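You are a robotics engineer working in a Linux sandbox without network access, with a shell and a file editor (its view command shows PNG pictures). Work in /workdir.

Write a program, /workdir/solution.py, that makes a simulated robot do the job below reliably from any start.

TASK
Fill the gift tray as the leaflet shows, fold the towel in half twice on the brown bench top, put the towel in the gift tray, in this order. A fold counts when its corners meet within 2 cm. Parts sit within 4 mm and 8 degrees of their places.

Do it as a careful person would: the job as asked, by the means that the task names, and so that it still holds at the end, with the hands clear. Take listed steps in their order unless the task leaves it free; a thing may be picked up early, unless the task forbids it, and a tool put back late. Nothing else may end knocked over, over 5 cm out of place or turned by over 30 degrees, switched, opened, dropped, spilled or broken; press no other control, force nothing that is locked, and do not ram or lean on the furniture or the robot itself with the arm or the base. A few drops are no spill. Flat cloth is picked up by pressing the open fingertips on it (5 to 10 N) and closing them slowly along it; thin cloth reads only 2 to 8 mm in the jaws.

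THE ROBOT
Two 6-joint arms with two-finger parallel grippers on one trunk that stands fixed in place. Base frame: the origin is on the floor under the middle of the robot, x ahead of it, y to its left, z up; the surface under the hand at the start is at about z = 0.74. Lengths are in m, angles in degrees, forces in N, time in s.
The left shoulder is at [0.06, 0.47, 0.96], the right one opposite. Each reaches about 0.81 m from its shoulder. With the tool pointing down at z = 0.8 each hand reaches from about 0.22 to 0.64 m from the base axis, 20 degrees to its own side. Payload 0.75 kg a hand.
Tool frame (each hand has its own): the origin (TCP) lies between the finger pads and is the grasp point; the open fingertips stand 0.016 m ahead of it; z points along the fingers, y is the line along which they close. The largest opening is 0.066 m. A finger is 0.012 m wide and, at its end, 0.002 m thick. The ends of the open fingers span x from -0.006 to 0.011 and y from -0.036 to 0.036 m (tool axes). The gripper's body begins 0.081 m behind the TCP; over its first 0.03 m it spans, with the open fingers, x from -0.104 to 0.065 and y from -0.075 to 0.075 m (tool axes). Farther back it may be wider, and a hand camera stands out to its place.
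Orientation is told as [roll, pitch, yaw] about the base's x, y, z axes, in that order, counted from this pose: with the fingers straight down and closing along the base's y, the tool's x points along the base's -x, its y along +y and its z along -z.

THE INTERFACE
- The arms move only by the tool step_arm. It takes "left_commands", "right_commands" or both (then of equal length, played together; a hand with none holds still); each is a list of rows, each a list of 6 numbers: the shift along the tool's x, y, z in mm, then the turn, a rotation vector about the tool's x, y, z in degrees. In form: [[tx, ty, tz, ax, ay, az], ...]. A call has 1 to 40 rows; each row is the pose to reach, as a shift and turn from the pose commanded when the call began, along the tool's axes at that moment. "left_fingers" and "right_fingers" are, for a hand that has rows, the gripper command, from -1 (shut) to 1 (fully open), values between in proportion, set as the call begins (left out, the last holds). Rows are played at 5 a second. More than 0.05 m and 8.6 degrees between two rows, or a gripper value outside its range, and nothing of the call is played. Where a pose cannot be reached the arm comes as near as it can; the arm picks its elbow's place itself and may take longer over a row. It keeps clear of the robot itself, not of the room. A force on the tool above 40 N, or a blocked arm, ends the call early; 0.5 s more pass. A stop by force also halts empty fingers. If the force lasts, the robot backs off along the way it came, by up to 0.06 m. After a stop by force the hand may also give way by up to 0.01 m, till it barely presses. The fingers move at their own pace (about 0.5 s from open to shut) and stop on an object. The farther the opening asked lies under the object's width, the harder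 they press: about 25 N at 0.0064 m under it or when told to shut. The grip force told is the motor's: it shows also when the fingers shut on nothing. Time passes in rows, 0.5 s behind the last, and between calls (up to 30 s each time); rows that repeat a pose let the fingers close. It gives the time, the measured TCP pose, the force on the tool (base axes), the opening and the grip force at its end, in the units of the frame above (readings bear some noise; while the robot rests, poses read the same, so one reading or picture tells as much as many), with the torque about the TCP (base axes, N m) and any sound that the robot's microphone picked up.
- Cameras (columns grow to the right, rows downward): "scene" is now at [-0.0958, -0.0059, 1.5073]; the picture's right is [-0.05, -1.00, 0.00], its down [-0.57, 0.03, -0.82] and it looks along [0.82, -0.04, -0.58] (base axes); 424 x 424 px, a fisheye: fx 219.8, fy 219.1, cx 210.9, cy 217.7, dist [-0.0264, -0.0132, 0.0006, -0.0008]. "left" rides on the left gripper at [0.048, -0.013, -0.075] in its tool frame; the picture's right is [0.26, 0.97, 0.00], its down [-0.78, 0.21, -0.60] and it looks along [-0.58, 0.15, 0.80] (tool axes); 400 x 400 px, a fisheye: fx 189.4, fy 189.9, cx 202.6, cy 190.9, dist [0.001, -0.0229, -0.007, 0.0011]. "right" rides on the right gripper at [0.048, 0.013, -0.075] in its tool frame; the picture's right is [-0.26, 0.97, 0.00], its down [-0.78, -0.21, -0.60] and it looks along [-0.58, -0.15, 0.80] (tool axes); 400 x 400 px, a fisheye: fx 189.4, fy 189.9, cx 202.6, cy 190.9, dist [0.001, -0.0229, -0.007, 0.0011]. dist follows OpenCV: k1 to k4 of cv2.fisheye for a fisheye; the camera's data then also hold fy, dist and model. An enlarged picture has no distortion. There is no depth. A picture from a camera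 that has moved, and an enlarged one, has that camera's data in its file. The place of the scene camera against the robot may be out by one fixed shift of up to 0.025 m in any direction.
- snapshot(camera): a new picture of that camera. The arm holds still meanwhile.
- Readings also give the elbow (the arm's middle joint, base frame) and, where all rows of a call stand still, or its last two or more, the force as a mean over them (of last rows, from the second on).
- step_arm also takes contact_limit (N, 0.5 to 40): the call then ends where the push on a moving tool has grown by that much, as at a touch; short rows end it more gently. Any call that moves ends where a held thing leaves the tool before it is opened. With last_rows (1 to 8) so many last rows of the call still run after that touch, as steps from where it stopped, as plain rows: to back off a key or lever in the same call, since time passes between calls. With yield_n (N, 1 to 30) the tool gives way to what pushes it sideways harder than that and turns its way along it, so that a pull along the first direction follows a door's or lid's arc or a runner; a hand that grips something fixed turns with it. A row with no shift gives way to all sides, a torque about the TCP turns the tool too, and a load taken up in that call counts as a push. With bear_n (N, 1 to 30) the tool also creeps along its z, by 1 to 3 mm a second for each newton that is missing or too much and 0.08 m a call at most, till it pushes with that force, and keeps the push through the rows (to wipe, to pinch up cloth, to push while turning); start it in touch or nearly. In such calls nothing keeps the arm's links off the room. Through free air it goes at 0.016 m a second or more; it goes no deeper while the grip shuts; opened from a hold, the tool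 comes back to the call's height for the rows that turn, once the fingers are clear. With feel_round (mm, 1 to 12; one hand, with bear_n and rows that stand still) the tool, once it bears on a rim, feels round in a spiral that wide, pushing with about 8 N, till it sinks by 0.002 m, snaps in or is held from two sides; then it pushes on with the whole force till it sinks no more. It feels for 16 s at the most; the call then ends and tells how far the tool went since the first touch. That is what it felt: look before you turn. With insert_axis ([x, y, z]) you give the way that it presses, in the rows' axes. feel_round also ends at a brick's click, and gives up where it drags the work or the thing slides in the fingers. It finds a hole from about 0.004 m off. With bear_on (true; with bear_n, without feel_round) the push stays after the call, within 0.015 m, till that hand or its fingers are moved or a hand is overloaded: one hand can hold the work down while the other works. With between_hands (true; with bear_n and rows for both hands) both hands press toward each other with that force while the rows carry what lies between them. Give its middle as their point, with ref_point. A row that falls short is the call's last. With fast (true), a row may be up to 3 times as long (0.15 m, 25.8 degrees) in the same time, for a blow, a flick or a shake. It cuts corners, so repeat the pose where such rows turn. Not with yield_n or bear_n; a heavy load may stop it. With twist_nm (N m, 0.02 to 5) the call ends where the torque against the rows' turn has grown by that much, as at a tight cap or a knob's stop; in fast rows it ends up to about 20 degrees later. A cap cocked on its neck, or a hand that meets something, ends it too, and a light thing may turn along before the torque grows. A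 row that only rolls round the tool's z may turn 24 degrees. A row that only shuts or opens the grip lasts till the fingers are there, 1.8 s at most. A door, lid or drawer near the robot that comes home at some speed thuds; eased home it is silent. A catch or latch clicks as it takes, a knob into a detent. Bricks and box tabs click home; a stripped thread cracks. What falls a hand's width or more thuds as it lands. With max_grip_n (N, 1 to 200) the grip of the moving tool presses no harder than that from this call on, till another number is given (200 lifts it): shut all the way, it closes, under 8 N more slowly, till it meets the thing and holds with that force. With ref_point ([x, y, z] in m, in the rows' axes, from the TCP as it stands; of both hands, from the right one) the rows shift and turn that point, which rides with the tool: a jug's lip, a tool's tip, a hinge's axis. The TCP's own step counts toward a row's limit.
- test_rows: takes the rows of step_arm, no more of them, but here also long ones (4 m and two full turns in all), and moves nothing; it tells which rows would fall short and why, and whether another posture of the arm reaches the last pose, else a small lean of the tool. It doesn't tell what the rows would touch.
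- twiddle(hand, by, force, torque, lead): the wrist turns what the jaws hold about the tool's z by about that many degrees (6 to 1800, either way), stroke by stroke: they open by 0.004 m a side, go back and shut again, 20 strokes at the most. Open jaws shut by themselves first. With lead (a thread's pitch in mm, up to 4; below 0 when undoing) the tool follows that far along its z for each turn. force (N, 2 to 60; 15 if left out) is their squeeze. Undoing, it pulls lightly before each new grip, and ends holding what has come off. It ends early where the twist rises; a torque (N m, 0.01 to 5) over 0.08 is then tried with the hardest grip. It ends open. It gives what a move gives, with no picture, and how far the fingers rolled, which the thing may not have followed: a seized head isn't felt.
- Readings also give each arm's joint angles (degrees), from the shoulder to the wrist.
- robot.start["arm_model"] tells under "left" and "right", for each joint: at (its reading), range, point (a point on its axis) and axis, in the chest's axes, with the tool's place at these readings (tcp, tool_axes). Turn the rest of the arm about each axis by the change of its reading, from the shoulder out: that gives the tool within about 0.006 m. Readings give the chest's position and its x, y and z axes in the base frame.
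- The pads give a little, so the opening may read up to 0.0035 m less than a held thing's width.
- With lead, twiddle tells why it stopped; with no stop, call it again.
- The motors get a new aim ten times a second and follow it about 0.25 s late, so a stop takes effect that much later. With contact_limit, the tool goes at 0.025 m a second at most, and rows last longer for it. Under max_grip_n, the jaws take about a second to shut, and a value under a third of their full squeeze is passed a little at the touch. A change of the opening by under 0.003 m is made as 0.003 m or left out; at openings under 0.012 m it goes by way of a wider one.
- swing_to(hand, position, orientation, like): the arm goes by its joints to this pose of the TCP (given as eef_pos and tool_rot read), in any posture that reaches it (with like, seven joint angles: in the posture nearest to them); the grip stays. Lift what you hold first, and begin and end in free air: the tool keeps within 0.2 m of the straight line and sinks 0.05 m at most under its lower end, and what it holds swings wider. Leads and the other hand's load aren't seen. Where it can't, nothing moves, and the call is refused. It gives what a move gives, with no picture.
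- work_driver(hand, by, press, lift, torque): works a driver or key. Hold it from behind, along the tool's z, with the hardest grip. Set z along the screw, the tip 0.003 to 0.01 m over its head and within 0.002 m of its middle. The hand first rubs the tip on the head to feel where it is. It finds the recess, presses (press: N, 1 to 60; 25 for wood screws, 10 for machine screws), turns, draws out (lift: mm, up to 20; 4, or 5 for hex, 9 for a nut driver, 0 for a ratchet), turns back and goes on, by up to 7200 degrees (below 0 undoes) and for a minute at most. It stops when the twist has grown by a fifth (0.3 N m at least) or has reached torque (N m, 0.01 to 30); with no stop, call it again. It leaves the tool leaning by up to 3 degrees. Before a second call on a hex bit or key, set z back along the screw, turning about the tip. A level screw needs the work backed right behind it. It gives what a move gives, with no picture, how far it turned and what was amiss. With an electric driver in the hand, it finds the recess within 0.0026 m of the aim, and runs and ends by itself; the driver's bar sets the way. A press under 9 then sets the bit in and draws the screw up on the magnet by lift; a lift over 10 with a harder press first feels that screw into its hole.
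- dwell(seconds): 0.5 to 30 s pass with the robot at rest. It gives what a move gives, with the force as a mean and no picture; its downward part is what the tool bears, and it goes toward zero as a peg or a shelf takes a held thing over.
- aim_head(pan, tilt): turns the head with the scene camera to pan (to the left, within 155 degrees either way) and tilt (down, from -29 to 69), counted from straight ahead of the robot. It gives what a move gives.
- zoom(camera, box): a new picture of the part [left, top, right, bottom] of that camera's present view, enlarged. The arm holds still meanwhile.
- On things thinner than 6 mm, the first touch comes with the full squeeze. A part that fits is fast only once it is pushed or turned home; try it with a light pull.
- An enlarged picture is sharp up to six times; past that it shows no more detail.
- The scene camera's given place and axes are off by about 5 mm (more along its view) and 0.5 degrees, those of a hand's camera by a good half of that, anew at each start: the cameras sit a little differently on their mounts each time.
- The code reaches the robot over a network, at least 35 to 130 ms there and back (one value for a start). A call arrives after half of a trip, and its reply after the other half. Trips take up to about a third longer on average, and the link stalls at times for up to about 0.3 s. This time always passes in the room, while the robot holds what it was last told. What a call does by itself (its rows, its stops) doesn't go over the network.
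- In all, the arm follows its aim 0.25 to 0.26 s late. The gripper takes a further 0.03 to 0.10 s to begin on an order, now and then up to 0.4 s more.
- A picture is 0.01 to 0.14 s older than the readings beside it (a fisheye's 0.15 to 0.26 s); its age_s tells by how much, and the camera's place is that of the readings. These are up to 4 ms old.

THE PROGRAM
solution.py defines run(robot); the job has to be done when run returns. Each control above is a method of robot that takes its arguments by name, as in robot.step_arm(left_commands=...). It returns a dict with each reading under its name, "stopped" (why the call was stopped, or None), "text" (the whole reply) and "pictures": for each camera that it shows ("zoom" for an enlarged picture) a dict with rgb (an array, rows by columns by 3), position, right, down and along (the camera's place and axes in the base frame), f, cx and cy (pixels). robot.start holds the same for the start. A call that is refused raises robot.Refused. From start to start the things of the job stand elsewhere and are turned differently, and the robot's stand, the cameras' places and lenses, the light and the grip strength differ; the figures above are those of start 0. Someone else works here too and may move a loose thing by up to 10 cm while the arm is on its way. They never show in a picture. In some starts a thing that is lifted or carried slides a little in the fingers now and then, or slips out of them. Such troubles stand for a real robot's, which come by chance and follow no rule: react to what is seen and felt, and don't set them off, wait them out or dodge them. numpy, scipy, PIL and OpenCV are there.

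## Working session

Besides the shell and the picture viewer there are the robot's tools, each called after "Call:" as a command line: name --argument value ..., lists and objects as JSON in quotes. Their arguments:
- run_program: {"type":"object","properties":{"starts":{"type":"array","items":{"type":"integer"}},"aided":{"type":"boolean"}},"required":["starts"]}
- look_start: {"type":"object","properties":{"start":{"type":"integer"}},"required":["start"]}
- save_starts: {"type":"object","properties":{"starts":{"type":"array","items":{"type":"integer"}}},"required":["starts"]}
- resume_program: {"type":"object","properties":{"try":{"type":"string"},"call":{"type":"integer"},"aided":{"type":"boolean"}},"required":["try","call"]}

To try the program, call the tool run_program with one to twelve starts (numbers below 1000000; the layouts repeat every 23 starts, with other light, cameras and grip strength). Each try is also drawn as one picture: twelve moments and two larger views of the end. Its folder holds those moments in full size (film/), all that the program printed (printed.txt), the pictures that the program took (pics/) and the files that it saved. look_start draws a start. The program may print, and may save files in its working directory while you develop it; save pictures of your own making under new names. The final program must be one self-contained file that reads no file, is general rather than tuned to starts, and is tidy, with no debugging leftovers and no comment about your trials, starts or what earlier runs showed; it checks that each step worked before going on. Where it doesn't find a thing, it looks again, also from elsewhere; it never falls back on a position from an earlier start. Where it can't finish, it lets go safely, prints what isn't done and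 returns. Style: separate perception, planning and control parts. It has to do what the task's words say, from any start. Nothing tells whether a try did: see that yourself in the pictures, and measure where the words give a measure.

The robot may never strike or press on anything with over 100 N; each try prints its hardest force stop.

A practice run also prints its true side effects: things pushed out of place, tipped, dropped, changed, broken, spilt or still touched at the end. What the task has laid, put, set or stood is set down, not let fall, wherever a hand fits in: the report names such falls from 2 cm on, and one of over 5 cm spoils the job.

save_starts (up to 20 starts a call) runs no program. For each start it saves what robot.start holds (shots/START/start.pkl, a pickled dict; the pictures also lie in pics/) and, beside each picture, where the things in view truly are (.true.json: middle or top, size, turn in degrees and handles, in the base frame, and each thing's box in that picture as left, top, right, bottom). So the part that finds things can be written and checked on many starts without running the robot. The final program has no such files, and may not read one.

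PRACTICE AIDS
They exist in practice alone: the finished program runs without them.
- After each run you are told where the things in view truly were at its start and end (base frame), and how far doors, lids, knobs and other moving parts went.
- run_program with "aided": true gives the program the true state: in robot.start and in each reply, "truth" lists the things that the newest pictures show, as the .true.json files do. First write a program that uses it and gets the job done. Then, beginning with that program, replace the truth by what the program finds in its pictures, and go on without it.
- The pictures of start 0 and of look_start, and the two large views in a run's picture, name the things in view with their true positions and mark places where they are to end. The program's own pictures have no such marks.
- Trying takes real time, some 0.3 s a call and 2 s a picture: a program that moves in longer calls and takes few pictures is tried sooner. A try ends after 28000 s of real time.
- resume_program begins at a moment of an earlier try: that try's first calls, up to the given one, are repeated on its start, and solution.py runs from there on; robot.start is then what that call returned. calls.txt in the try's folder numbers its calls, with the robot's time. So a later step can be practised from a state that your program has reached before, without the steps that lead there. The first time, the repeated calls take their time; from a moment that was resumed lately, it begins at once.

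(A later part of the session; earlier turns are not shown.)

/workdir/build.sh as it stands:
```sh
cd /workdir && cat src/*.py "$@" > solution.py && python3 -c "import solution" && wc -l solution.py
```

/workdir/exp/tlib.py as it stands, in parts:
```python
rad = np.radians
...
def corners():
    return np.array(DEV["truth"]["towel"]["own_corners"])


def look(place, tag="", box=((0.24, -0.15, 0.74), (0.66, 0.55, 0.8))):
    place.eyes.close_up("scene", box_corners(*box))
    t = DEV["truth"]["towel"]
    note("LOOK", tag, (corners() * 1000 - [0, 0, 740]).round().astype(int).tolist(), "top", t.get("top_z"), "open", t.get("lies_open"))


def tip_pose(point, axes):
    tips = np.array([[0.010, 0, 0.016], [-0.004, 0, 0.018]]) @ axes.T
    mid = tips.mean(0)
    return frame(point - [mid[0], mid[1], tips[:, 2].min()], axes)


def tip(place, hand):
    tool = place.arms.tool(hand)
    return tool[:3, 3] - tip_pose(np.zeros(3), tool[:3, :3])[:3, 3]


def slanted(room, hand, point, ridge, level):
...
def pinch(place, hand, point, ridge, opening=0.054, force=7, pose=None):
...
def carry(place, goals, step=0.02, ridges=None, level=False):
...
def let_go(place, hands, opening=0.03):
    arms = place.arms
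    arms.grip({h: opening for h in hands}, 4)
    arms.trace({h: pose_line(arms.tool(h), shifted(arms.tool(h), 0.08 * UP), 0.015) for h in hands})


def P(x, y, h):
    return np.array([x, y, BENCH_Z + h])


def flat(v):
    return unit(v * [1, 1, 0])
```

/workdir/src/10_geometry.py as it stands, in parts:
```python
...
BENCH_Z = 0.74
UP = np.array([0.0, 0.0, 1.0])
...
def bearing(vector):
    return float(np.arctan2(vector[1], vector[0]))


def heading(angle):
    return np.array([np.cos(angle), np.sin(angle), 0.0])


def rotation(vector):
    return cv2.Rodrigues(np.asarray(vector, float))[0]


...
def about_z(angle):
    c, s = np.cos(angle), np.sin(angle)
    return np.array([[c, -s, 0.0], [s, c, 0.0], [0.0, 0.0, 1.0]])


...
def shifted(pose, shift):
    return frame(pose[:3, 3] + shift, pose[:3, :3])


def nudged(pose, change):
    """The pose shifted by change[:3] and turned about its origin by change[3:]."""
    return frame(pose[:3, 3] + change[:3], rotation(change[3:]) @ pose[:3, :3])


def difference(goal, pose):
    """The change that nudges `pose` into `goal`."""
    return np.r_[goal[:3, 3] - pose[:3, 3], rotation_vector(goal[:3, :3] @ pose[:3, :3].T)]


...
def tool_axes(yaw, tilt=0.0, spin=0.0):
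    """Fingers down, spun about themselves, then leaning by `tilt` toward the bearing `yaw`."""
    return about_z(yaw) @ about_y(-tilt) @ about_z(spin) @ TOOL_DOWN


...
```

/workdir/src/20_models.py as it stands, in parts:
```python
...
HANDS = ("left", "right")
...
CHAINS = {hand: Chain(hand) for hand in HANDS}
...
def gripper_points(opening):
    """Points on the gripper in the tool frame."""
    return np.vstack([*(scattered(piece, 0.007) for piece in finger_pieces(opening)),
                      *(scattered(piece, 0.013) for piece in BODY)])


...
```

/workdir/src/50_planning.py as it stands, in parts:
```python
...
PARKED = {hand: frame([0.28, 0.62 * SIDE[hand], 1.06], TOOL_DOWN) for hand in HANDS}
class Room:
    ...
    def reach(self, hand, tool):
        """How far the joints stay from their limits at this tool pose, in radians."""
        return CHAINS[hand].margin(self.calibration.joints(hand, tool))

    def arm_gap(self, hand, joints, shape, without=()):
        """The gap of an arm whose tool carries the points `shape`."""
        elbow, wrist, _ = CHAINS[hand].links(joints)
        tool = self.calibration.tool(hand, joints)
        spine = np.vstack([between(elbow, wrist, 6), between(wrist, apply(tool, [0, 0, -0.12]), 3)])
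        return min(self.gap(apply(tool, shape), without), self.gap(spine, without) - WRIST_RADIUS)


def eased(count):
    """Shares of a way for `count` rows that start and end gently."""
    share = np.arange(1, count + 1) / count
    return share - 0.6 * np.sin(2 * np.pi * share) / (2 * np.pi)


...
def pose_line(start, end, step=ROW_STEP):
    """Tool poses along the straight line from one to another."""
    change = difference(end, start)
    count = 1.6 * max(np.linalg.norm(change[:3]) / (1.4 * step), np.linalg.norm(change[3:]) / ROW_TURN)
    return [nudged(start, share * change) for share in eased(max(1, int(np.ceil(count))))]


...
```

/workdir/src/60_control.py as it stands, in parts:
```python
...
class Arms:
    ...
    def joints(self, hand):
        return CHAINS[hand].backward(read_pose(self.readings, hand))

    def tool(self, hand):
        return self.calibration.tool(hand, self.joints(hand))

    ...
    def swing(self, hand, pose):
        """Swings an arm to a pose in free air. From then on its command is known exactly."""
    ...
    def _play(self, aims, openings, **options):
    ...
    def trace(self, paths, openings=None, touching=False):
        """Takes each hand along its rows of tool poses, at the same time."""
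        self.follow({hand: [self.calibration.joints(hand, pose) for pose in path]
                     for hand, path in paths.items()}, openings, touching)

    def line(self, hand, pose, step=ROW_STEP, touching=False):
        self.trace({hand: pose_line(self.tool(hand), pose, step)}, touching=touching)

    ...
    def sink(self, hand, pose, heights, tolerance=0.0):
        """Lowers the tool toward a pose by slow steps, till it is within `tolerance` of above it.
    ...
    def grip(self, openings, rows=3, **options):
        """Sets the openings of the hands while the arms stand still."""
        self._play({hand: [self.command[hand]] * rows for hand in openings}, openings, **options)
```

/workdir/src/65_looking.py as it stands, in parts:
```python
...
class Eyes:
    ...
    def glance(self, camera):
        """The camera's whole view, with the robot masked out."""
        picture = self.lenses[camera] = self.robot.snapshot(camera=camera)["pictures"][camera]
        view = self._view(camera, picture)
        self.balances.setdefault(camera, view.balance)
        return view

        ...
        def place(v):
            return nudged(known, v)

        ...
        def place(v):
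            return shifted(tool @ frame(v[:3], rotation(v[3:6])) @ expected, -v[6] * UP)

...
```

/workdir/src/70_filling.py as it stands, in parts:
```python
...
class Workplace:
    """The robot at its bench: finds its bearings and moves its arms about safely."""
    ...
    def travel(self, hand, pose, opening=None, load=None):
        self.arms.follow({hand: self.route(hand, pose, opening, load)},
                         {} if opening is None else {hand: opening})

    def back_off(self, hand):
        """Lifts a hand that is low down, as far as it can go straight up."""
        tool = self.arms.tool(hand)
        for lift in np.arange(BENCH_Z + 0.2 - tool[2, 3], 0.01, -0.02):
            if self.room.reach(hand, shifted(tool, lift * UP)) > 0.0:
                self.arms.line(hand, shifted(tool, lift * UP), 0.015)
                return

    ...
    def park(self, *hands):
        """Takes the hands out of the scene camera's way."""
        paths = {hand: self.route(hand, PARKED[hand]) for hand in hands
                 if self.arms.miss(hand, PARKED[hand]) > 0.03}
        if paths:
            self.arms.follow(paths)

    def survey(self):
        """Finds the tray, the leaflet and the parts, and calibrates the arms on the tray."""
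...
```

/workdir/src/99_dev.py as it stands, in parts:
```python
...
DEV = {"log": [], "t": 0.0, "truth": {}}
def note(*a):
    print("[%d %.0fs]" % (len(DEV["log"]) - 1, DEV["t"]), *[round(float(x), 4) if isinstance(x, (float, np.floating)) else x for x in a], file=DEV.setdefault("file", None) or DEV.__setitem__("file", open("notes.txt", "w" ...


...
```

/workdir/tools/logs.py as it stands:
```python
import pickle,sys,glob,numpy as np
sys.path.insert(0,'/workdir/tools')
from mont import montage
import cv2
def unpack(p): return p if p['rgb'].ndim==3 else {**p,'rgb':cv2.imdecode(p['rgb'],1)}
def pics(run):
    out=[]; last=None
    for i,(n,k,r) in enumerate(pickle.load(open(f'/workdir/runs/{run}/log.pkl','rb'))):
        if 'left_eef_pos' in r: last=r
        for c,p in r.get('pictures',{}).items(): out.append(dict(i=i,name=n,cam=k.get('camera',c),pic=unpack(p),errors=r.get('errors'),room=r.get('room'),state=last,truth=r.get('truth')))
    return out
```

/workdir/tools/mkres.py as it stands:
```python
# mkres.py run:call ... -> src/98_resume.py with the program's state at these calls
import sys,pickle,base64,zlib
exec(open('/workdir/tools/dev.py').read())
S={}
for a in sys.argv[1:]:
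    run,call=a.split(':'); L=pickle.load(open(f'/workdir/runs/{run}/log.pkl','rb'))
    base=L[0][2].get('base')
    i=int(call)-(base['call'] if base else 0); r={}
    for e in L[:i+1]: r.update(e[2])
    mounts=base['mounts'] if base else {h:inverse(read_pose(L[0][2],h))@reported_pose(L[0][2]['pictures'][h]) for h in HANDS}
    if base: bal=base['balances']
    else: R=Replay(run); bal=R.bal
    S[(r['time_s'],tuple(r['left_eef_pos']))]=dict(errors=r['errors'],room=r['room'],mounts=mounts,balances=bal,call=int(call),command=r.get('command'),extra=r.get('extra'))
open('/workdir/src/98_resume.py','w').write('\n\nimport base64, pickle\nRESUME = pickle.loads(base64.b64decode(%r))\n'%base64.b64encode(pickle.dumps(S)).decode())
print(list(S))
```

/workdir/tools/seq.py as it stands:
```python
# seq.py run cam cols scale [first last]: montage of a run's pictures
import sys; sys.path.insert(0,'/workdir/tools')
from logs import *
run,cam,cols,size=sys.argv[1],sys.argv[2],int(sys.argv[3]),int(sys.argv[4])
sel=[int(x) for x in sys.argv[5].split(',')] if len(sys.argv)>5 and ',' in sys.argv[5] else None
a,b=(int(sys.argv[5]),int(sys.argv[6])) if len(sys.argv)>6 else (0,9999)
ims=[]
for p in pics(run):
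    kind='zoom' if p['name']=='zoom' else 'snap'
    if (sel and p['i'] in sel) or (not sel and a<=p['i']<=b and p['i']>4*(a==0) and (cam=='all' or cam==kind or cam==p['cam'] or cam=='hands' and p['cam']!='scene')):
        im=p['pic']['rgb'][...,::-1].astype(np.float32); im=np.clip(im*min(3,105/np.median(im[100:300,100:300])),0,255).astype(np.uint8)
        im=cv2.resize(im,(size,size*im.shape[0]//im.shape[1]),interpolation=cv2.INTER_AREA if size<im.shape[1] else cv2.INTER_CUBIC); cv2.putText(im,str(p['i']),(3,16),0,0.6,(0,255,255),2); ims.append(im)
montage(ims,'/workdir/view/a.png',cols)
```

View /workdir/view/a.png

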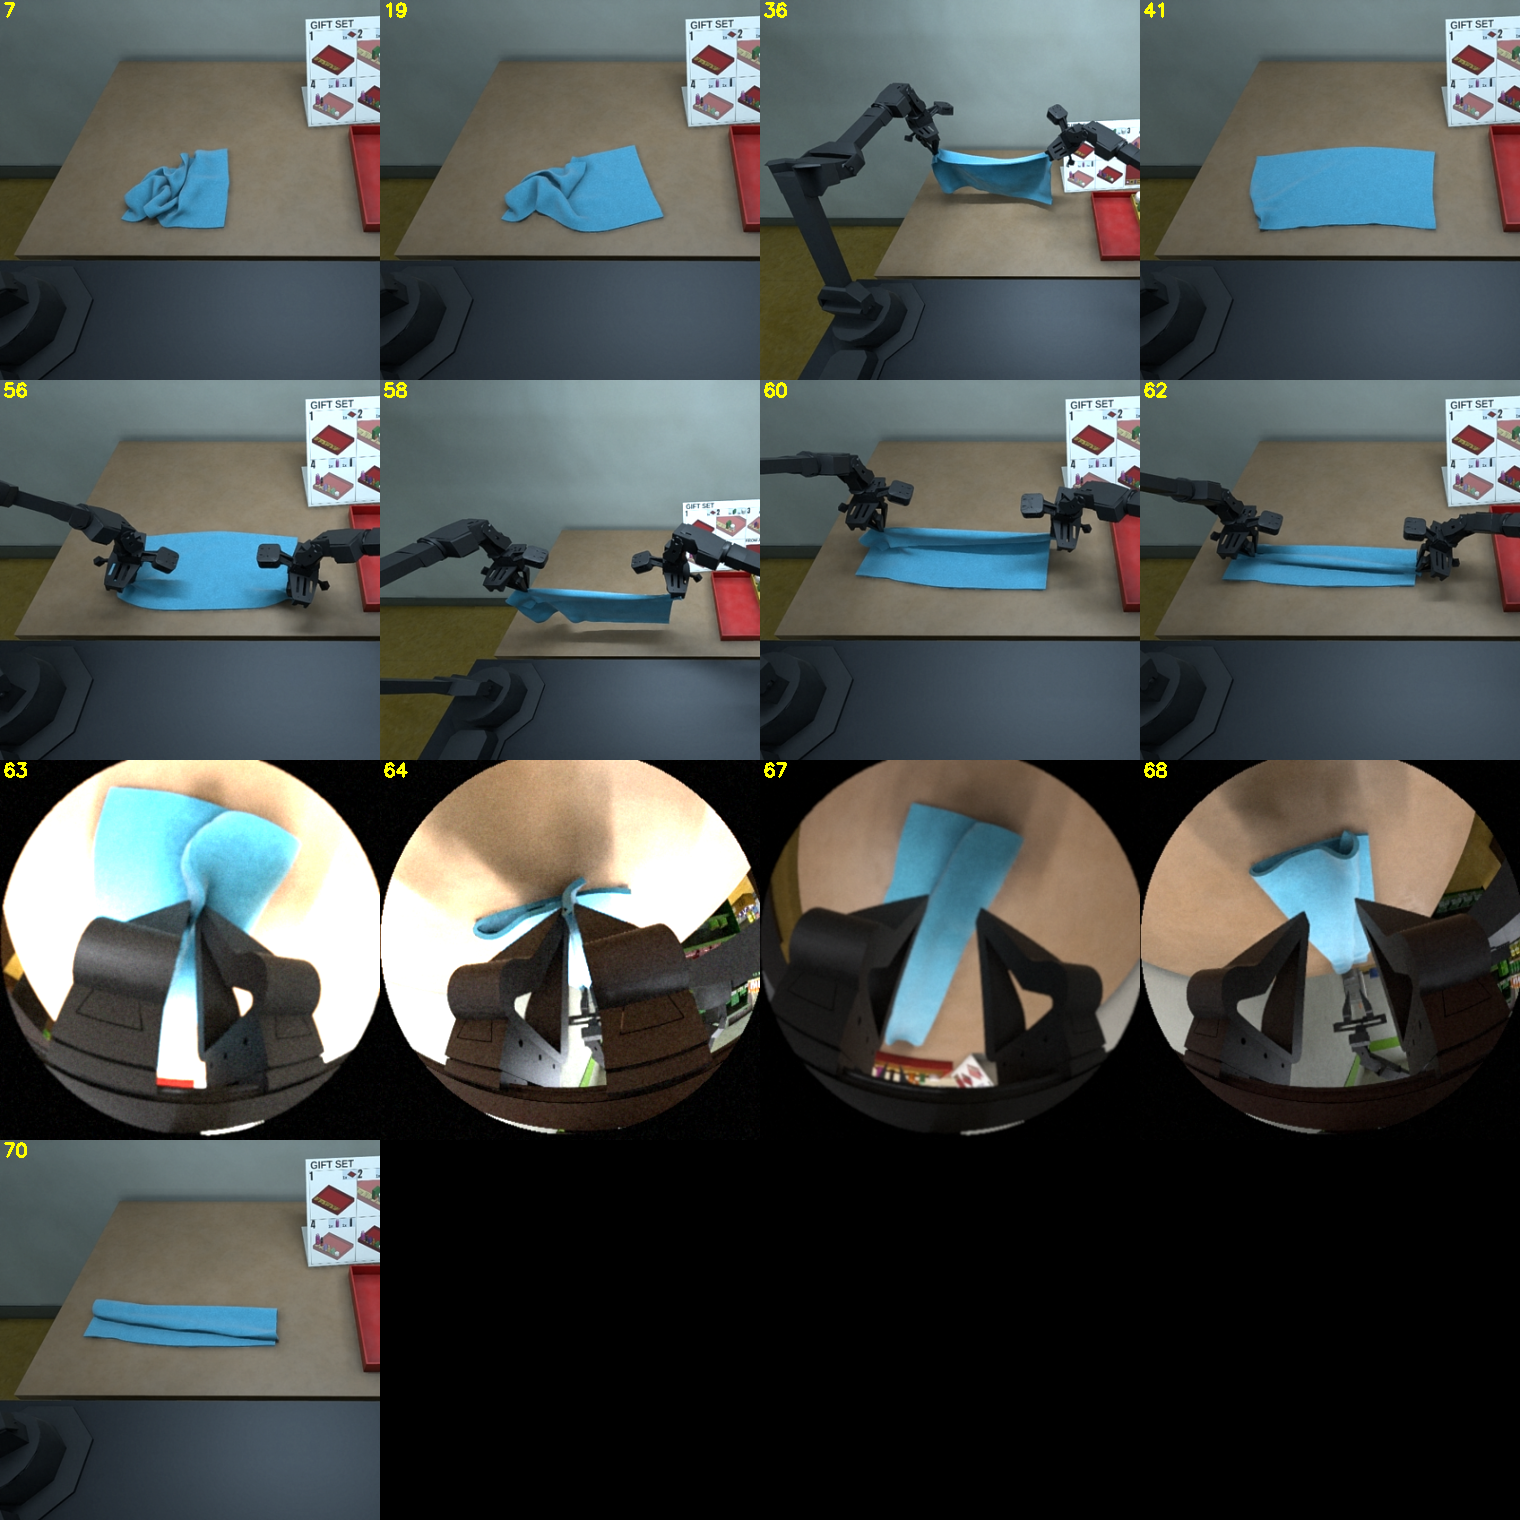

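```bash
cd /workdir && tail -2 runs/016_start2/calls.txt && python3 tools/mkres.py 010_start2:188 010_start3:229 010_start5:297 010_start7:213 016_start2:258 016_start2:229 >/dev/null; cat > exp/t4.py <<'E'


def slide(place, hand, point, shift, ridge, force, opening=0.0):
    arms = place.arms
    pose = slanted(place.room, hand, np.array([point[0], point[1], BENCH_Z]), ridge, True)
    place.travel(hand, shifted(pose, 0.05 * UP), opening)
    arms.sink(hand, pose, (0.025, 0.012))
    down = (pose[:3, :3].T @ -UP).tolist()
    arms.grip({hand: opening}, 5, bear_n=force, insert_axis=down)
    place.eyes.glance(hand)
    a, c = arms.tool(hand), corners()
    path = [place.calibration.joints(hand, p) for p in pose_line(a, shifted(a, shift), 0.005)]
    arms._play({hand: [q - arms.joints(hand) + arms.command[hand] for q in path + path[-1:]]}, {}, bear_n=force, insert_axis=down)
    b = arms.tool(hand)
    arms.line(hand, shifted(b, 0.05 * UP), 0.012)
    place.eyes.glance(hand)
    note("slid", force, "height", (a - pose)[2, 3], "tool", 1000 * (b - a)[:3, 3], "corners", (1000 * (corners() - c)).round().astype(int).tolist())


def experiment(place):
    arms = place.arms
    look(place, "start")
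    c = corners()
    slide(place, "right", P(0.41, 0.075, 0), np.array([-0.02, 0, 0]), rad(70), 2)
    slide(place, "right", P(0.41, 0.075, 0), np.array([0.0, -0.02, 0]), rad(70), 5)
    look(place, "slid")
    c = corners()
    pinch(place, "right", P(0.41, c[3][1] + 0.025, 0.004), rad(90), 0.066)
    carry(place, {"right": [P(0.41, 0.07, 0.1)]})
    look(place, "lifted")
    place.eyes.glance("right")
E
sh build.sh exp/tlib.py exp/t4.py
```

```text
257 498.8 s step_arm
258 498.9 s zoom
2110 solution.py
```

Call:
resume_program --try "016_start2" --call 258 --aided true

```text
start 2: the program ran to its end; ended at 546 s after 32 calls; force stops 0; side effects: hair towel is still touched; picture: runs/017_start2/film.png
truly, at the start (base frame, m): gift tray middle [0.449, -0.286, 0.76], turned 91.0 degrees; hair mask jar middle [0.4, -0.053, 0.765], turned 105.0 degrees; shampoo bar box middle [0.33, -0.08, 0.775], turned -94.0 degrees; hair oil bottle middle [0.508, -0.047, 0.785], turned -54.0 degrees; hair tie box middle [0.509, 0.024, 0.78], turned 73.0 degrees; hair mist bottle middle [0.579, -0.033, 0.789], turned -60.0 degrees; conditioner bottle middle [0.283, 0.023, 0.799], turned -172.0 degrees; towel middle [0.404, 0.303, 0.757], its own corners [[0.321, 0.422, 0.743], [0.415, 0.323, 0.743], [0.549, 0.191, 0.743], [0.3, 0.17, 0.743]], 36% lying open; brown bench top top [0.605, 0.02, 0.74], turned -90.0 degrees; gift tray top [0.449, -0.253, 0.744], turned 91.0 degrees
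truly, at the end (base frame, m): gift tray middle [0.451, -0.285, 0.76], turned 91.0 degrees; hair mask jar middle [0.575, -0.372, 0.769], turned 90.0 degrees; hair mist bottle middle [0.378, -0.374, 0.793], turned -134.0 degrees; conditioner bottle middle [0.325, -0.375, 0.803], turned 144.0 degrees; towel middle [0.425, 0.274, 0.765], its own corners [[0.46, 0.48, 0.748], [0.383, 0.525, 0.743], [0.394, 0.037, 0.787], [0.379, 0.038, 0.807]], 40% lying open; brown bench top top [0.605, 0.02, 0.74], turned -90.0 degrees; gift tray top [0.451, -0.252, 0.744], turned 91.0 degrees
```

```bash
cd /workdir; r=$(ls runs | tail -1); grep -v sink runs/$r/notes.txt | cut -c1-200; python3 tools/seq.py $r all 5 300
```

```text
[5 499s] LOOK start [[463, 494, 8], [386, 539, 3], [359, 50, 6], [378, 40, 7]] top 0.773 open 0.46
[13 518s] slid 2 height 0.0089 tool [-3.6 -0.2 -1.4] corners [[0, 0, 0], [0, 0, 0], [-16, 9, -1], [-17, 7, -1]]
[21 529s] slid 5 height 0.0079 tool [-2.5 -8.5 -1.1] corners [[0, 0, 0], [0, 0, 0], [1, -15, -1], [2, -14, -2]]
[22 529s] LOOK slid [[463, 494, 8], [386, 539, 3], [350, 44, 6], [367, 35, 4]] top 0.77 open 0.46
[28 542s] pinched right reach 12.1983 tilt 40.0 width 0.0119 [ 3.7  0.4 10. ] [3.4 4.3 8.4]
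[30 546s] at [(15, 0.0104, [-3.0, -2.0, -11.0])]
[31 546s] LOOK lifted [[460, 480, 8], [383, 525, 3], [394, 37, 47], [379, 38, 67]] top 0.847 open 0.4
[32 546s] real 84.0477 cpu 0.9586
```

View /workdir/view/a.png

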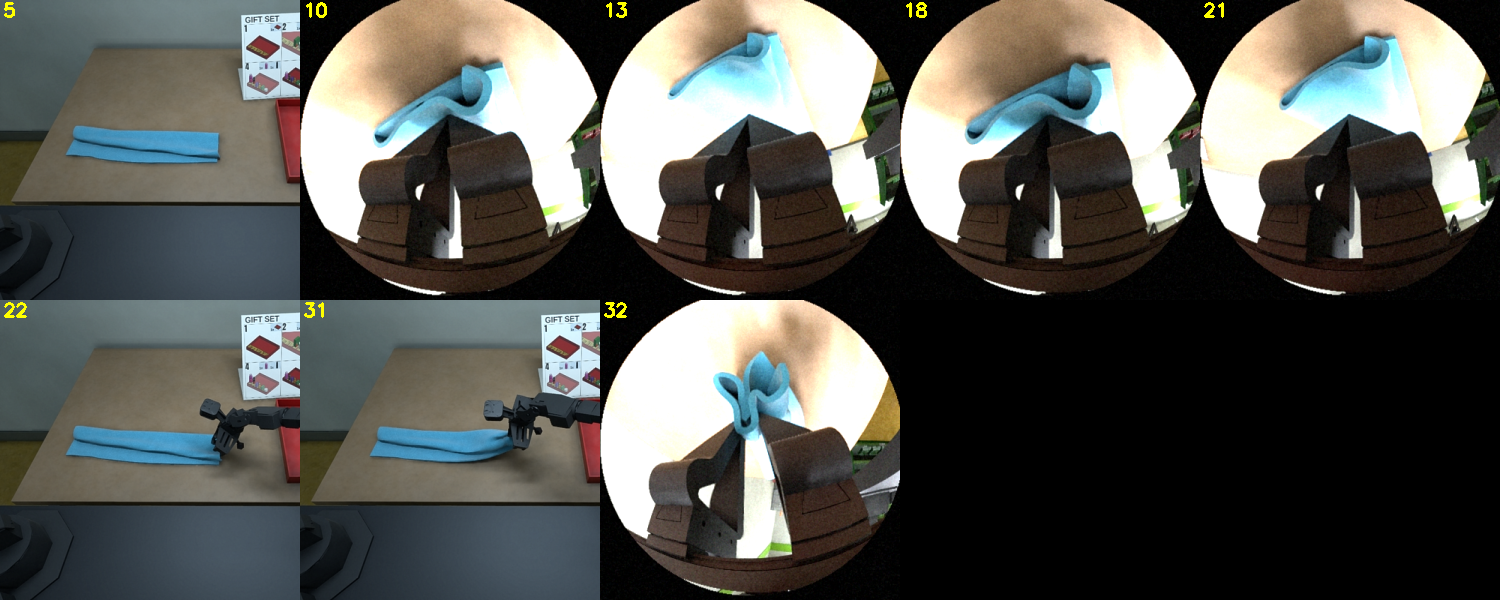

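```bash
cd /workdir && cat > exp/t3.py <<'E'


def _run(robot):
    place = Workplace(robot)
    place.survey()
    DEV["extra"] = {}
    arms = place.arms
    rng = np.random.default_rng(int(abs(robot.start["left_eef_pos"][0]) * 1e4))
    tests = list(itertools.product((0.018, 0.026, 0.034), (0, 4, 10), (0, 20), (5, 8)))
    place.eyes.glance("scene")
    for i in rng.permutation(len(tests))[:9]:
        d, roll, tilt, force = tests[i]
        c = corners()
        yaw = bearing(c[2] - c[3]) + rad(45)
        way, opening = heading(yaw), d + 0.012
        axes = rotation(-rad(roll) * np.cross(UP, way)) @ tool_axes(yaw - rad(90), rad(tilt))
        point = c[3] + (d - opening / 2) * way
        point[2] = BENCH_Z
        try:
            pose = shifted(tip_pose(point, axes), opening / 2 * np.sin(rad(roll)) * UP)
            pinch(place, "left", point, 0.0, opening, force, pose)
            w0 = arms.opening("left")
            arms.line("left", shifted(pose, 0.04 * UP - 0.01 * way), 0.01)
            place.eyes.glance("left")
            held = 1000 * about_z(yaw).T @ (corners()[3] - tip(place, "left"))
            w1 = arms.opening("left")
            arms.line("left", shifted(pose, 0.007 * UP - 0.014 * way), 0.01)
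            at = tip(place, "left")
            let_go(place, ["left"], 0.02)
            place.eyes.glance("left")
            note("RESULT", tests[i], w0, w1, "held", held, "released", 1000 * about_z(yaw).T @ (corners()[3] - at))
        except Setback as e:
            note("RESULT", tests[i], "FAILED", str(e)[38:70])
            place.back_off("left")
            place.eyes.glance("left")
E
sh build.sh exp/tlib.py exp/t3.py
```

```text
2114 solution.py
```

Call:
run_program --starts '[3,10,2,4]' --aided true

```text
start 3: the program ran to its end; ended at 278 s after 152 calls; force stops 0; side effects: none; picture: runs/018_start3/film.png
truly, at the start (base frame, m): gift tray middle [0.514, -0.3, 0.76], turned 5.0 degrees; hair mask jar middle [0.325, -0.06, 0.765], turned 24.0 degrees; shampoo bar box middle [0.459, 0.03, 0.775], turned 87.0 degrees; hair oil bottle middle [0.49, -0.068, 0.785], turned 140.0 degrees; hair tie box middle [0.415, -0.057, 0.78], turned -67.0 degrees; hair mist bottle middle [0.596, -0.05, 0.789], turned -71.0 degrees; conditioner bottle middle [0.604, 0.024, 0.799], turned 5.0 degrees; towel middle [0.453, 0.331, 0.757], its own corners [[0.343, 0.429, 0.743], [0.461, 0.357, 0.743], [0.618, 0.245, 0.743], [0.375, 0.184, 0.743]], 37% lying open; brown bench top top [0.655, 0.07, 0.74], turned -90.0 degrees; gift tray top [0.547, -0.298, 0.744], turned 5.0 degrees
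truly, at the end (base frame, m): gift tray middle [0.514, -0.3, 0.76], turned 5.0 degrees; hair mask jar middle [0.325, -0.06, 0.765], turned 24.0 degrees; shampoo bar box middle [0.459, 0.03, 0.775], turned 87.0 degrees; hair oil bottle middle [0.49, -0.068, 0.785], turned 140.0 degrees; hair tie box middle [0.415, -0.057, 0.78], turned -67.0 degrees; hair mist bottle middle [0.596, -0.05, 0.789], turned -71.0 degrees; conditioner bottle middle [0.604, 0.024, 0.799], turned 5.0 degrees; towel middle [0.39, 0.251, 0.748], its own corners [[0.332, 0.435, 0.743], [0.453, 0.348, 0.743], [0.439, 0.028, 0.777], [0.252, 0.072, 0.677]], 64% lying open; brown bench top top [0.655, 0.07, 0.74], turned -90.0 degrees; gift tray top [0.547, -0.298, 0.744], turned 5.0 degrees; wide lock lid middle [0.5, -0.845, 0.757], turned -99.0 degrees; sun fluid box middle [0.585, -0.77, 0.789], turned -75.0 degrees

start 10: the program ran to its end; ended at 242 s after 151 calls; force stops 0; side effects: none; picture: runs/018_start10/film.png
truly, at the start (base frame, m): gift tray middle [0.477, -0.346, 0.76], turned -5.0 degrees; hair mask jar middle [0.304, -0.05, 0.765], turned -170.0 degrees; shampoo bar box middle [0.471, 0.057, 0.775], turned 73.0 degrees; hair oil bottle middle [0.421, -0.09, 0.785], turned -14.0 degrees; hair tie box middle [0.526, -0.119, 0.78], turned -69.0 degrees; hair mist bottle middle [0.498, -0.022, 0.789], turned -75.0 degrees; conditioner bottle middle [0.603, -0.1, 0.799], turned 2.0 degrees; towel middle [0.377, 0.276, 0.758], its own corners [[0.275, 0.381, 0.743], [0.384, 0.295, 0.743], [0.523, 0.168, 0.743], [0.274, 0.146, 0.743]], 37% lying open; brown bench top top [0.605, 0.02, 0.74], turned -90.0 degrees; gift tray top [0.51, -0.348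, 0.744], turned -5.0 degrees
truly, at the end (base frame, m): gift tray middle [0.477, -0.346, 0.76], turned -5.0 degrees; hair mask jar middle [0.304, -0.05, 0.765], turned -170.0 degrees; shampoo bar box middle [0.471, 0.057, 0.775], turned 73.0 degrees; hair oil bottle middle [0.421, -0.09, 0.785], turned -14.0 degrees; hair tie box middle [0.526, -0.119, 0.78], turned -69.0 degrees; hair mist bottle middle [0.498, -0.022, 0.789], turned -75.0 degrees; conditioner bottle middle [0.603, -0.1, 0.799], turned 2.0 degrees; towel middle [0.371, 0.269, 0.756], its own corners [[0.275, 0.381, 0.743], [0.384, 0.295, 0.743], [0.509, 0.133, 0.743], [0.257, 0.124, 0.755]], 43% lying open; brown bench top top [0.605, 0.02, 0.74], turned -90.0 degrees; gift tray top [0.51, -0.348, 0.744], turned -5.0 degrees; sun fluid box middle [0.535, -0.82, 0.789], turned -75.0 degrees; wide lock lid middle [0.45, -0.895, 0.757], turned -99.0 degrees

start 2: the program ran to its end; ended at 260 s after 151 calls; force stops 0; side effects: none; picture: runs/018_start2/film.png
truly, at the start (base frame, m): gift tray middle [0.449, -0.286, 0.76], turned 91.0 degrees; hair mask jar middle [0.4, -0.053, 0.765], turned 105.0 degrees; shampoo bar box middle [0.33, -0.08, 0.775], turned -94.0 degrees; hair oil bottle middle [0.508, -0.047, 0.785], turned -54.0 degrees; hair tie box middle [0.509, 0.024, 0.78], turned 73.0 degrees; hair mist bottle middle [0.579, -0.033, 0.789], turned -60.0 degrees; conditioner bottle middle [0.283, 0.023, 0.799], turned -172.0 degrees; towel middle [0.404, 0.303, 0.757], its own corners [[0.321, 0.422, 0.743], [0.415, 0.323, 0.743], [0.549, 0.191, 0.743], [0.3, 0.17, 0.743]], 36% lying open; brown bench top top [0.605, 0.02, 0.74], turned -90.0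 degrees; gift tray top [0.449, -0.253, 0.744], turned 91.0 degrees
truly, at the end (base frame, m): gift tray middle [0.449, -0.286, 0.76], turned 91.0 degrees; hair mask jar middle [0.4, -0.053, 0.765], turned 105.0 degrees; shampoo bar box middle [0.33, -0.08, 0.775], turned -94.0 degrees; hair oil bottle middle [0.508, -0.047, 0.785], turned -54.0 degrees; hair tie box middle [0.509, 0.024, 0.78], turned 73.0 degrees; hair mist bottle middle [0.579, -0.033, 0.789], turned -60.0 degrees; conditioner bottle middle [0.283, 0.023, 0.799], turned -172.0 degrees; towel middle [0.382, 0.27, 0.753], its own corners [[0.321, 0.422, 0.743], [0.415, 0.324, 0.743], [0.48, 0.072, 0.743], [0.232, 0.099, 0.755]], 55% lying open; brown bench top top [0.605, 0.02, 0.74], turned -90.0 degrees; gift tray top [0.449, -0.253, 0.744], turned 91.0 degrees; sun fluid box middle [0.535, -0.82, 0.789], turned -75.0 degrees; wide lock lid middle [0.45, -0.895, 0.757], turned -99.0 degrees

start 4: the program ran to its end; ended at 249 s after 151 calls; force stops 0; side effects: none; picture: runs/018_start4/film.png
truly, at the start (base frame, m): gift tray middle [0.478, -0.363, 0.76], turned -142.0 degrees; hair mask jar middle [0.312, -0.037, 0.765], turned 173.0 degrees; shampoo bar box middle [0.582, -0.044, 0.775], turned -75.0 degrees; hair oil bottle middle [0.498, 0.0, 0.785], turned -76.0 degrees; hair tie box middle [0.437, 0.035, 0.78], turned 178.0 degrees; hair mist bottle middle [0.56, -0.122, 0.789], turned -100.0 degrees; conditioner bottle middle [0.487, -0.079, 0.799], turned -165.0 degrees; towel middle [0.41, 0.303, 0.757], its own corners [[0.314, 0.411, 0.743], [0.417, 0.326, 0.743], [0.562, 0.206, 0.743], [0.317, 0.168, 0.743]], 37% lying open; brown bench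 top top [0.605, 0.02, 0.74], turned -90.0 degrees; gift tray top [0.452, -0.384, 0.744], turned -142.0 degrees
truly, at the end (base frame, m): gift tray middle [0.478, -0.363, 0.76], turned -142.0 degrees; hair mask jar middle [0.312, -0.037, 0.765], turned 173.0 degrees; shampoo bar box middle [0.582, -0.044, 0.775], turned -75.0 degrees; hair oil bottle middle [0.498, 0.0, 0.785], turned -76.0 degrees; hair tie box middle [0.437, 0.035, 0.78], turned 178.0 degrees; hair mist bottle middle [0.56, -0.122, 0.789], turned -100.0 degrees; conditioner bottle middle [0.487, -0.079, 0.799], turned -165.0 degrees; towel middle [0.378, 0.256, 0.753], its own corners [[0.314, 0.411, 0.743], [0.417, 0.326, 0.743], [0.474, 0.049, 0.743], [0.224, 0.065, 0.758]], 60% lying open; brown bench top top [0.605, 0.02, 0.74], turned -90.0 degrees; gift tray top [0.452, -0.384, 0.744], turned -142.0 degrees; sun fluid box middle [0.535, -0.82, 0.789], turned -75.0 degrees; wide lock lid middle [0.45, -0.895, 0.757], turned -99.0 degrees
```

```bash
cd /workdir; cat runs/018_start*/notes.txt | grep -E "RESULT" | sed 's/^\[\([0-9]*\) [0-9]*s\] RESULT\(.*\)/\2 #\1/' | sort
```

```text
 (0.018, 0, 0, 5) 0.0022 0.0022 held [ 0.7 -0.2  4.6] released [-7.8  1.5  5.3] #60
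 (0.018, 0, 0, 5) 0.0023 0.0023 held [-0.2 -1.4  6.9] released [-11.1   1.    5.8] #48
 (0.018, 0, 0, 5) 0.0024 0.0024 held [ 0.7 -2.6 10.4] released [-9.8  0.7  9.4] #73
 (0.018, 0, 20, 5) 0.0 0.0 held [  5.3  -1.9 -27.8] released [ 9.3  0.3 -4.3] #151
 (0.018, 0, 20, 5) 0.0 0.0 held [ -1.2  -4.6 -38.8] released [ 3.3 -3.5 -3.4] #47
 (0.018, 0, 20, 5) 0.0023 0.0023 held [-0.1 -1.5  6.5] released [-5.2  3.6 -9.5] #139
 (0.018, 0, 20, 8) 0.0 0.0 held [  5.8  -2.  -35.2] released [ 10.2   0.5 -20.6] #125
 (0.018, 0, 20, 8) 0.0 0.0 held [ -2.9  -1.7 -38.7] released [ -2.3   0.9 -27.9] #151
 (0.018, 10, 20, 5) 0.0 0.0 held [  6.2  -3.1 -25.3] released [ 9.7 -2.6 -9.7] #113
 (0.018, 10, 20, 5) 0.0 0.0 held [  7.3   1.6 -43.6] released [ 12.6   1.1 -36. ] #151
 (0.018, 4, 0, 8) 0.0021 0.0021 held [ 0.6 -0.7  8.5] released [-6.3  2.1  7.1] #60
 (0.018, 4, 20, 5) 0.0 0.0 held [ 10.    0.8 -35.3] released [ 13.7   1.1 -11.2] #112
 (0.018, 4, 20, 5) 0.0027 0.0027 held [-1.5 -1.2 13.7] released [-20.8  -0.5   7.5] #61
 (0.018, 4, 20, 8) 0.0 0.0 held [  8.7  -0.9 -34.1] released [ 12.    1.3 -10.1] #99
 (0.026, 0, 20, 5) 0.0 0.0 held [  2.8  -1.5 -27.2] released [ 5.8 -0.9 -3.4] #138
 (0.026, 10, 20, 8) 0.0 0.0 held [  2.2  -3.3 -40. ] released [  6.5  -4.8 -17.2] #60
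 (0.026, 10, 20, 8) 0.0 0.0 held [ 11.8 -10.  -54.8] released [ 20.9  -8.  -49.5] #112
 (0.026, 10, 20, 8) 0.0023 0.0023 held [-2.1 -0.4  8.9] released [-5.8  3.5 -8.9] #126
 (0.026, 4, 0, 5) 0.0 0.0 held [  3.7   0.9 -27. ] released [8.6 0.9 6.2] #138
 (0.026, 4, 0, 5) 0.0025 0.0025 held [-0.2 -3.6  8.4] released [-20.3  -4.6   3.5] #47
 (0.026, 4, 0, 8) 0.0 0.0 held [  2.2   3.9 -30.4] released [9.1 3.3 5.8] #112
 (0.026, 4, 20, 8) 0.0 0.0 held [  3.5   3.1 -25.4] released [  6.5   2.5 -10.6] #125
 (0.026, 4, 20, 8) 0.0 0.0 held [  7.8  -2.6 -41.5] released [ 14.   -1.5 -33.4] #99
 (0.026, 4, 20, 8) 0.0 0.0 held [ -3.   -6.7 -33.8] released [  0.6  -1.2 -29.9] #138
 (0.034, 0, 0, 8) 0.0029 0.0029 held [ 0.6 -0.1 24.9] released [-26.4   3.8  11.1] #99
 (0.034, 0, 20, 5) 0.0 0.0 held [ -1.    1.7 -23.6] released [ 0.6  0.4 -3.1] #86
 (0.034, 0, 20, 5) 0.0027 0.0027 held [ 0.  -1.2 19. ] released [-27.3   1.9   6.6] #87
 (0.034, 10, 0, 5) 0.0019 0.0019 held [-1.2  0.8  4.8] released [  8.    8.6 -77.7] #152
 (0.034, 10, 20, 5) 0.0023 0.0023 held [-4.   1.4 20.1] released [-20.8   4.8   2.3] #100
 (0.034, 10, 20, 8) 0.0 0.0 held [ -2.6  -9.4 -40.5] released [  0.9 -10.  -16.2] #73
 (0.034, 4, 0, 5) 0.0 0.0 held [ -3.4   0.4 -19.9] released [1.6 1.7 3. ] #125
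 (0.034, 4, 0, 5) 0.0025 0.0025 held [-1.3  0.4 23.5] released [-27.7   4.6   4. ] #86
 (0.034, 4, 0, 8) 0.0025 0.0025 held [-1.  -0.5 28. ] released [-30.8   4.9   2.5] #73
 (0.034, 4, 20, 5) 0.0027 0.0027 held [-2.2 -1.1 21.7] released [-29.9   2.9   5.5] #74
 (0.034, 4, 20, 8) 0.0028 0.0028 held [-3.8 -4.2  4.5] released [-23.   -1.8   8.6] #47
 (0.034, 4, 20, 8) 0.0032 0.0032 held [-0.5 -0.6 19.1] released [-29.9   2.5   7.7] #86
```

```bash
cd /workdir && grep -hE "pinched|RESULT" runs/018_start4/notes.txt | cut -c1-130 | head -12; python3 tools/seq.py 018_start4 left 6 260 43,47,56,60,69,73,82,86,95,99,108,112
```

```text
[40 92s] pinched left reach 33.1812 tilt 4.0 width 0.0027 [ 0.1  0.9 -1.8] [ 4.6  3.5 -0.8]
[47 100s] RESULT (0.026, 4, 0, 5) 0.0025 0.0025 held [-0.2 -3.6  8.4] released [-20.3  -4.6   3.5]
[53 111s] pinched left reach 33.49 tilt 4.0 width 0.0025 [-0.6 -1.7 -1.5] [ 6.7  2.6 -0.1]
[60 119s] RESULT (0.018, 4, 0, 8) 0.0021 0.0021 held [ 0.6 -0.7  8.5] released [-6.3  2.1  7.1]
[66 130s] pinched left reach 33.3047 tilt 0.0 width 0.0026 [-3.1 -1.6  1.1] [0.5 0.9 1.1]
[73 138s] RESULT (0.018, 0, 0, 5) 0.0024 0.0024 held [ 0.7 -2.6 10.4] released [-9.8  0.7  9.4]
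[79 150s] pinched left reach 10.236 tilt 20.38 width 0.0033 [-0.1 -0.3  0.1] [ 4.6 -2.8  0.5]
[86 158s] RESULT (0.034, 4, 20, 8) 0.0032 0.0032 held [-0.5 -0.6 19.1] released [-29.9   2.5   7.7]
[92 169s] pinched left reach 31.5787 tilt 0.0 width 0.0029 [0.2 0.1 0.7] [5.8 2.6 0.9]
[99 178s] RESULT (0.034, 0, 0, 8) 0.0029 0.0029 held [ 0.6 -0.1 24.9] released [-26.4   3.8  11.1]
[105 186s] pinched left reach 19.3278 tilt 22.2687 width 0.0 [-14.3  -4.6  73.1] [-12.4  -4.2  54. ]
[112 194s] RESULT (0.026, 10, 20, 8) 0.0 0.0 held [ 11.8 -10.  -54.8] released [ 20.9  -8.  -49.5]
```

View /workdir/view/a.png

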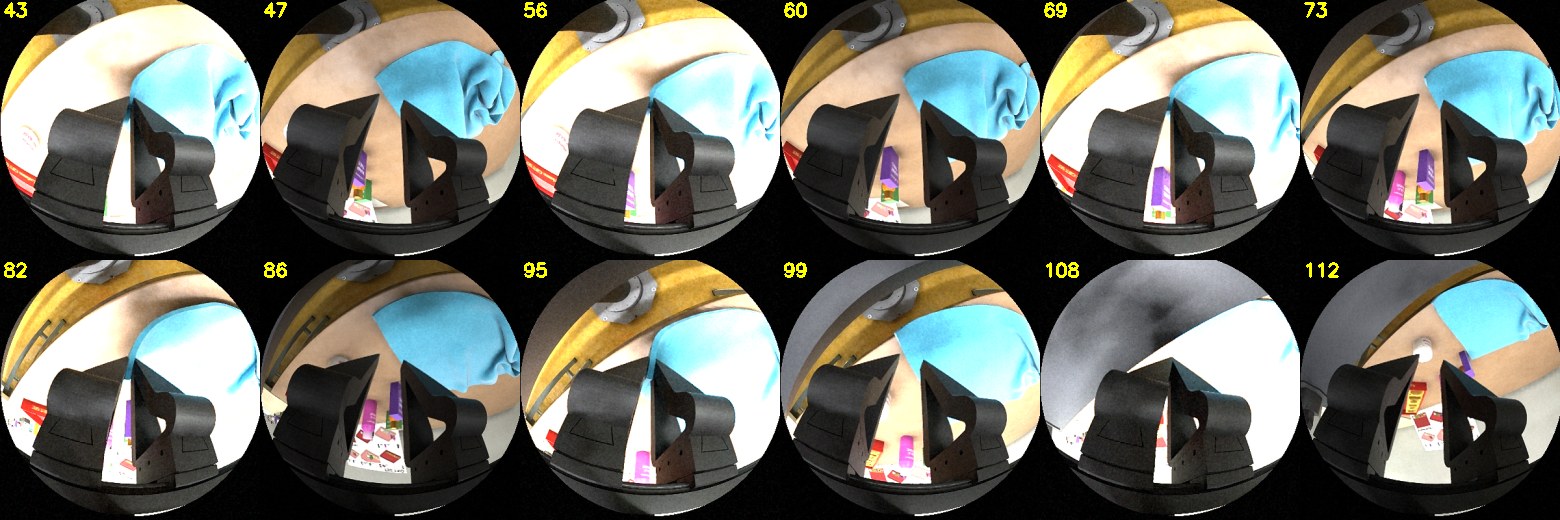

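```bash
cd /workdir && cat >> exp/tlib.py <<'E'


def nip_pose(room, hand, point, inward, roll=0.0, level=True, side=None, prefer=0.0):
    """fingertips at point; closing line along `inward`; returns pose, side"""
    best = None
    radial = bearing(point - CHAINS[hand].shoulder)
    for s, lean in itertools.product((1, -1) if side is None else (side,), rad(np.arange(-40, 46, 5))):
        ridge = inward + s * np.pi / 2
        axes = tool_axes(ridge, lean) if level else tool_axes(radial, lean, ridge - radial)
        axes = rotation(-roll * np.cross(UP, heading(inward))) @ axes
        pose = tip_pose(point, axes)
        q = room.calibration.joints(hand, pose)
        gap = room.arm_gap(hand, q, gripper_points(0.046)[gripper_points(0.046)[:, 2] < -0.04])
        cost = lean ** 2 + 20 * max(0, 0.45 - room.reach(hand, pose)) ** 2 + 0.05 * (q[5] - prefer) ** 2 + 100 * max(0, 0.02 - gap)
        if best is None or cost < best[0]:
            best = cost, pose, s
    return best[1:]


def nip(place, hand, corner, inward, d=0.034, out=0.012, side=None, prefer=0.0):
    opening = d + out
    point = corner + (d - opening / 2) * heading(inward)
    h = point[2] - BENCH_Z
    point[2] = BENCH_Z
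    pose, side = nip_pose(place.room, hand, point, inward, rad(4), side=side, prefer=prefer)
    point[2] += h
    pinch(place, hand, point, inward + side * np.pi / 2, opening, 6, shifted(pose, opening / 2 * np.sin(rad(4)) * UP))
    return side


def sweep(place, paths, step=0.012):
    """paths: hand -> list of (point, ridge); one smooth move"""
    arms = place.arms
    keys = {h: [arms.tool(h)] + [slanted(place.room, h, np.array(p, float), r, False) for p, r in path] for h, path in paths.items()}
    lengths = np.max([[np.linalg.norm(difference(b, a)[:3]) + 0.15 * np.linalg.norm(difference(b, a)[3:]) for a, b in itertools.pairwise(k)] for k in keys.values()], axis=0)
    marks = np.r_[0, np.cumsum(lengths)]
    at = np.interp(eased(int(marks[-1] / step) + 2) * marks[-1], marks, np.arange(len(marks)))
    rows = {h: [nudged(k[min(int(a), len(k) - 2)], (a - min(int(a), len(k) - 2)) * difference(k[min(int(a), len(k) - 2) + 1], k[min(int(a), len(k) - 2)])) for a in at] for h, k in keys.items()}
    arms.trace(rows)
    note("at", [(round(np.degrees(min(place.room.reach(h, p) for p in rows[h]))), arms.opening(h), (1000 * (tip(place, h) - [0, 0, BENCH_Z])).round().astype(int).tolist()) for h in paths])
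E
cat > exp/t5.py <<'E'


def flatten(place):
    c = corners()
    yaw = bearing(c[2] - c[3])
    if np.linalg.norm((c[3] - CHAINS["right"].shoulder)[:2]) > 0.6:
        nip(place, "left", c[3], yaw + rad(45))
        sweep(place, {"left": [(P(0.345, 0.05, 0.015), DEV["extra"]["left"])]})
        let_go(place, ["left"], 0.02)
        place.park("left")
        look(place, "dragged")
        c = corners()
        yaw = bearing(c[2] - c[3])
    sr = nip(place, "right", c[3], yaw + rad(45))
    d1 = flat(np.array(DEV["truth"]["towel"]["centre"]) - c[0])
    sl = nip(place, "left", c[0], bearing(d1))
    rl, rr = rad(-45 + 90 * sl), rad(45 + 90 * sr)
    yl, yr, xn = 0.445, -0.005, 0.315
    sweep(place, {"left": [(P(0.35, 0.43, 0.16), rl), (P(0.45, yl, 0.29), rl), (P(0.55, yl, 0.27), rl)],
                  "right": [(P(0.35, 0.04, 0.16), rr), (P(0.45, yr, 0.29), rr), (P(0.55, yr, 0.27), rr)]}, 0.02)
    look(place, "up", ((0.24, -0.15, 0.74), (0.66, 0.55, 1.05)))
    sweep(place, {"left": [(P(0.55, yl, 0.22), rl), (P(xn + 0.05, yl, 0.035), rl), (P(xn, yl, 0.008), rl)],
                  "right": [(P(0.55, yr, 0.22), rr), (P(xn + 0.05, yr, 0.035), rr), (P(xn, yr, 0.008), rr)]}, 0.02)
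    let_go(place, HANDS, 0.02)
    place.park(*HANDS)
    look(place, "laid")


def fold1(place):
    c = corners()
    u = flat(c[1] - c[2]); v = np.cross(u, UP)
    s = {"right": nip(place, "right", c[2], bearing(u - v), prefer=0.0), "left": nip(place, "left", c[1], bearing(-u - v))}
    look(place, "pinched")
    i = 0.021
    for part in ((0.25, 0.5), (0.7,), (0.85,), (1.0,)):
        c = corners()
        u = flat(c[0] - c[3]); v = np.cross(u, UP)
        paths = {}
        for h, k, sg in (("left", 0, -1), ("right", 3, 1)):
            end = c[k] + i * v + (i + 0.003) * sg * u
            end[2] = BENCH_Z
            span = 0.25 - 2 * i
            paths[h] = [(end + (1 - t) * span * v + UP * (0.012 + np.interp(t, [0, 0.25, 0.5, 0.7, 0.85, 1], [0, 0.06, 0.095, 0.075, 0.045, 0])),
                         bearing(sg * u - v) - sg * t * np.pi / 2 + s[h] * np.pi / 2) for t in part]
        sweep(place, paths)
        look(place, str(part))
    for hand in HANDS:
        place.eyes.glance(hand)
    let_go(place, HANDS, 0.02)
    place.park(*HANDS)
    look(place, "fold 1")


def fold2(place):
    c = corners()
    u = flat(c[0] - c[3]); v = np.cross(u, UP)
    s = nip(place, "left", (c[0] + c[1]) / 2 + 0.058 * v, bearing(-u))
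    place.eyes.glance("left")
    i = 0.03
    for part in ((0.25, 0.5), (0.7,), (0.85,), (1.0,)):
        c = corners()
        end = (c[2] + c[3]) / 2 + 0.058 * v + i * u
        end[2] = BENCH_Z
        span = 0.5 - 2 * i
        sweep(place, {"left": [(end + (1 - t) * span * u + UP * (0.018 + np.interp(t, [0, 0.25, 0.5, 0.7, 0.85, 1], [0, 0.115, 0.205, 0.15, 0.085, 0])), bearing(-u) + s * np.pi / 2) for t in part]})
        look(place, str(part))
    place.eyes.glance("left")
    let_go(place, ["left"], 0.03)
    place.eyes.glance("left")
    place.park("left")
    look(place, "fold 2", ((0.24, -0.15, 0.74), (0.55, 0.3, 0.8)))
    return u, v


def deliver(place, u, v):
    c = corners()
    s = nip(place, "right", c.mean(0) + 0.058 * v, bearing(u), 0.042, 0.02)
    place.eyes.glance("right")
    r = bearing(u) + s * np.pi / 2
    p = tip(place, "right")
    sweep(place, {"right": [(p + 0.05 * u + 0.1 * UP, r), (p + 0.08 * u + 0.28 * UP, r)]})
    look(place, "hanging", ((0.24, -0.15, 0.74), (0.55, 0.3, 1.05)))


def experiment(place):
    for hand in HANDS:
        place.arms.swing(hand, PARKED[hand])
    look(place, "start")
    flatten(place)
    fold1(place)
    deliver(place, *fold2(place))
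E
sh build.sh exp/tlib.py exp/t5.py
```

```text
2210 solution.py
```

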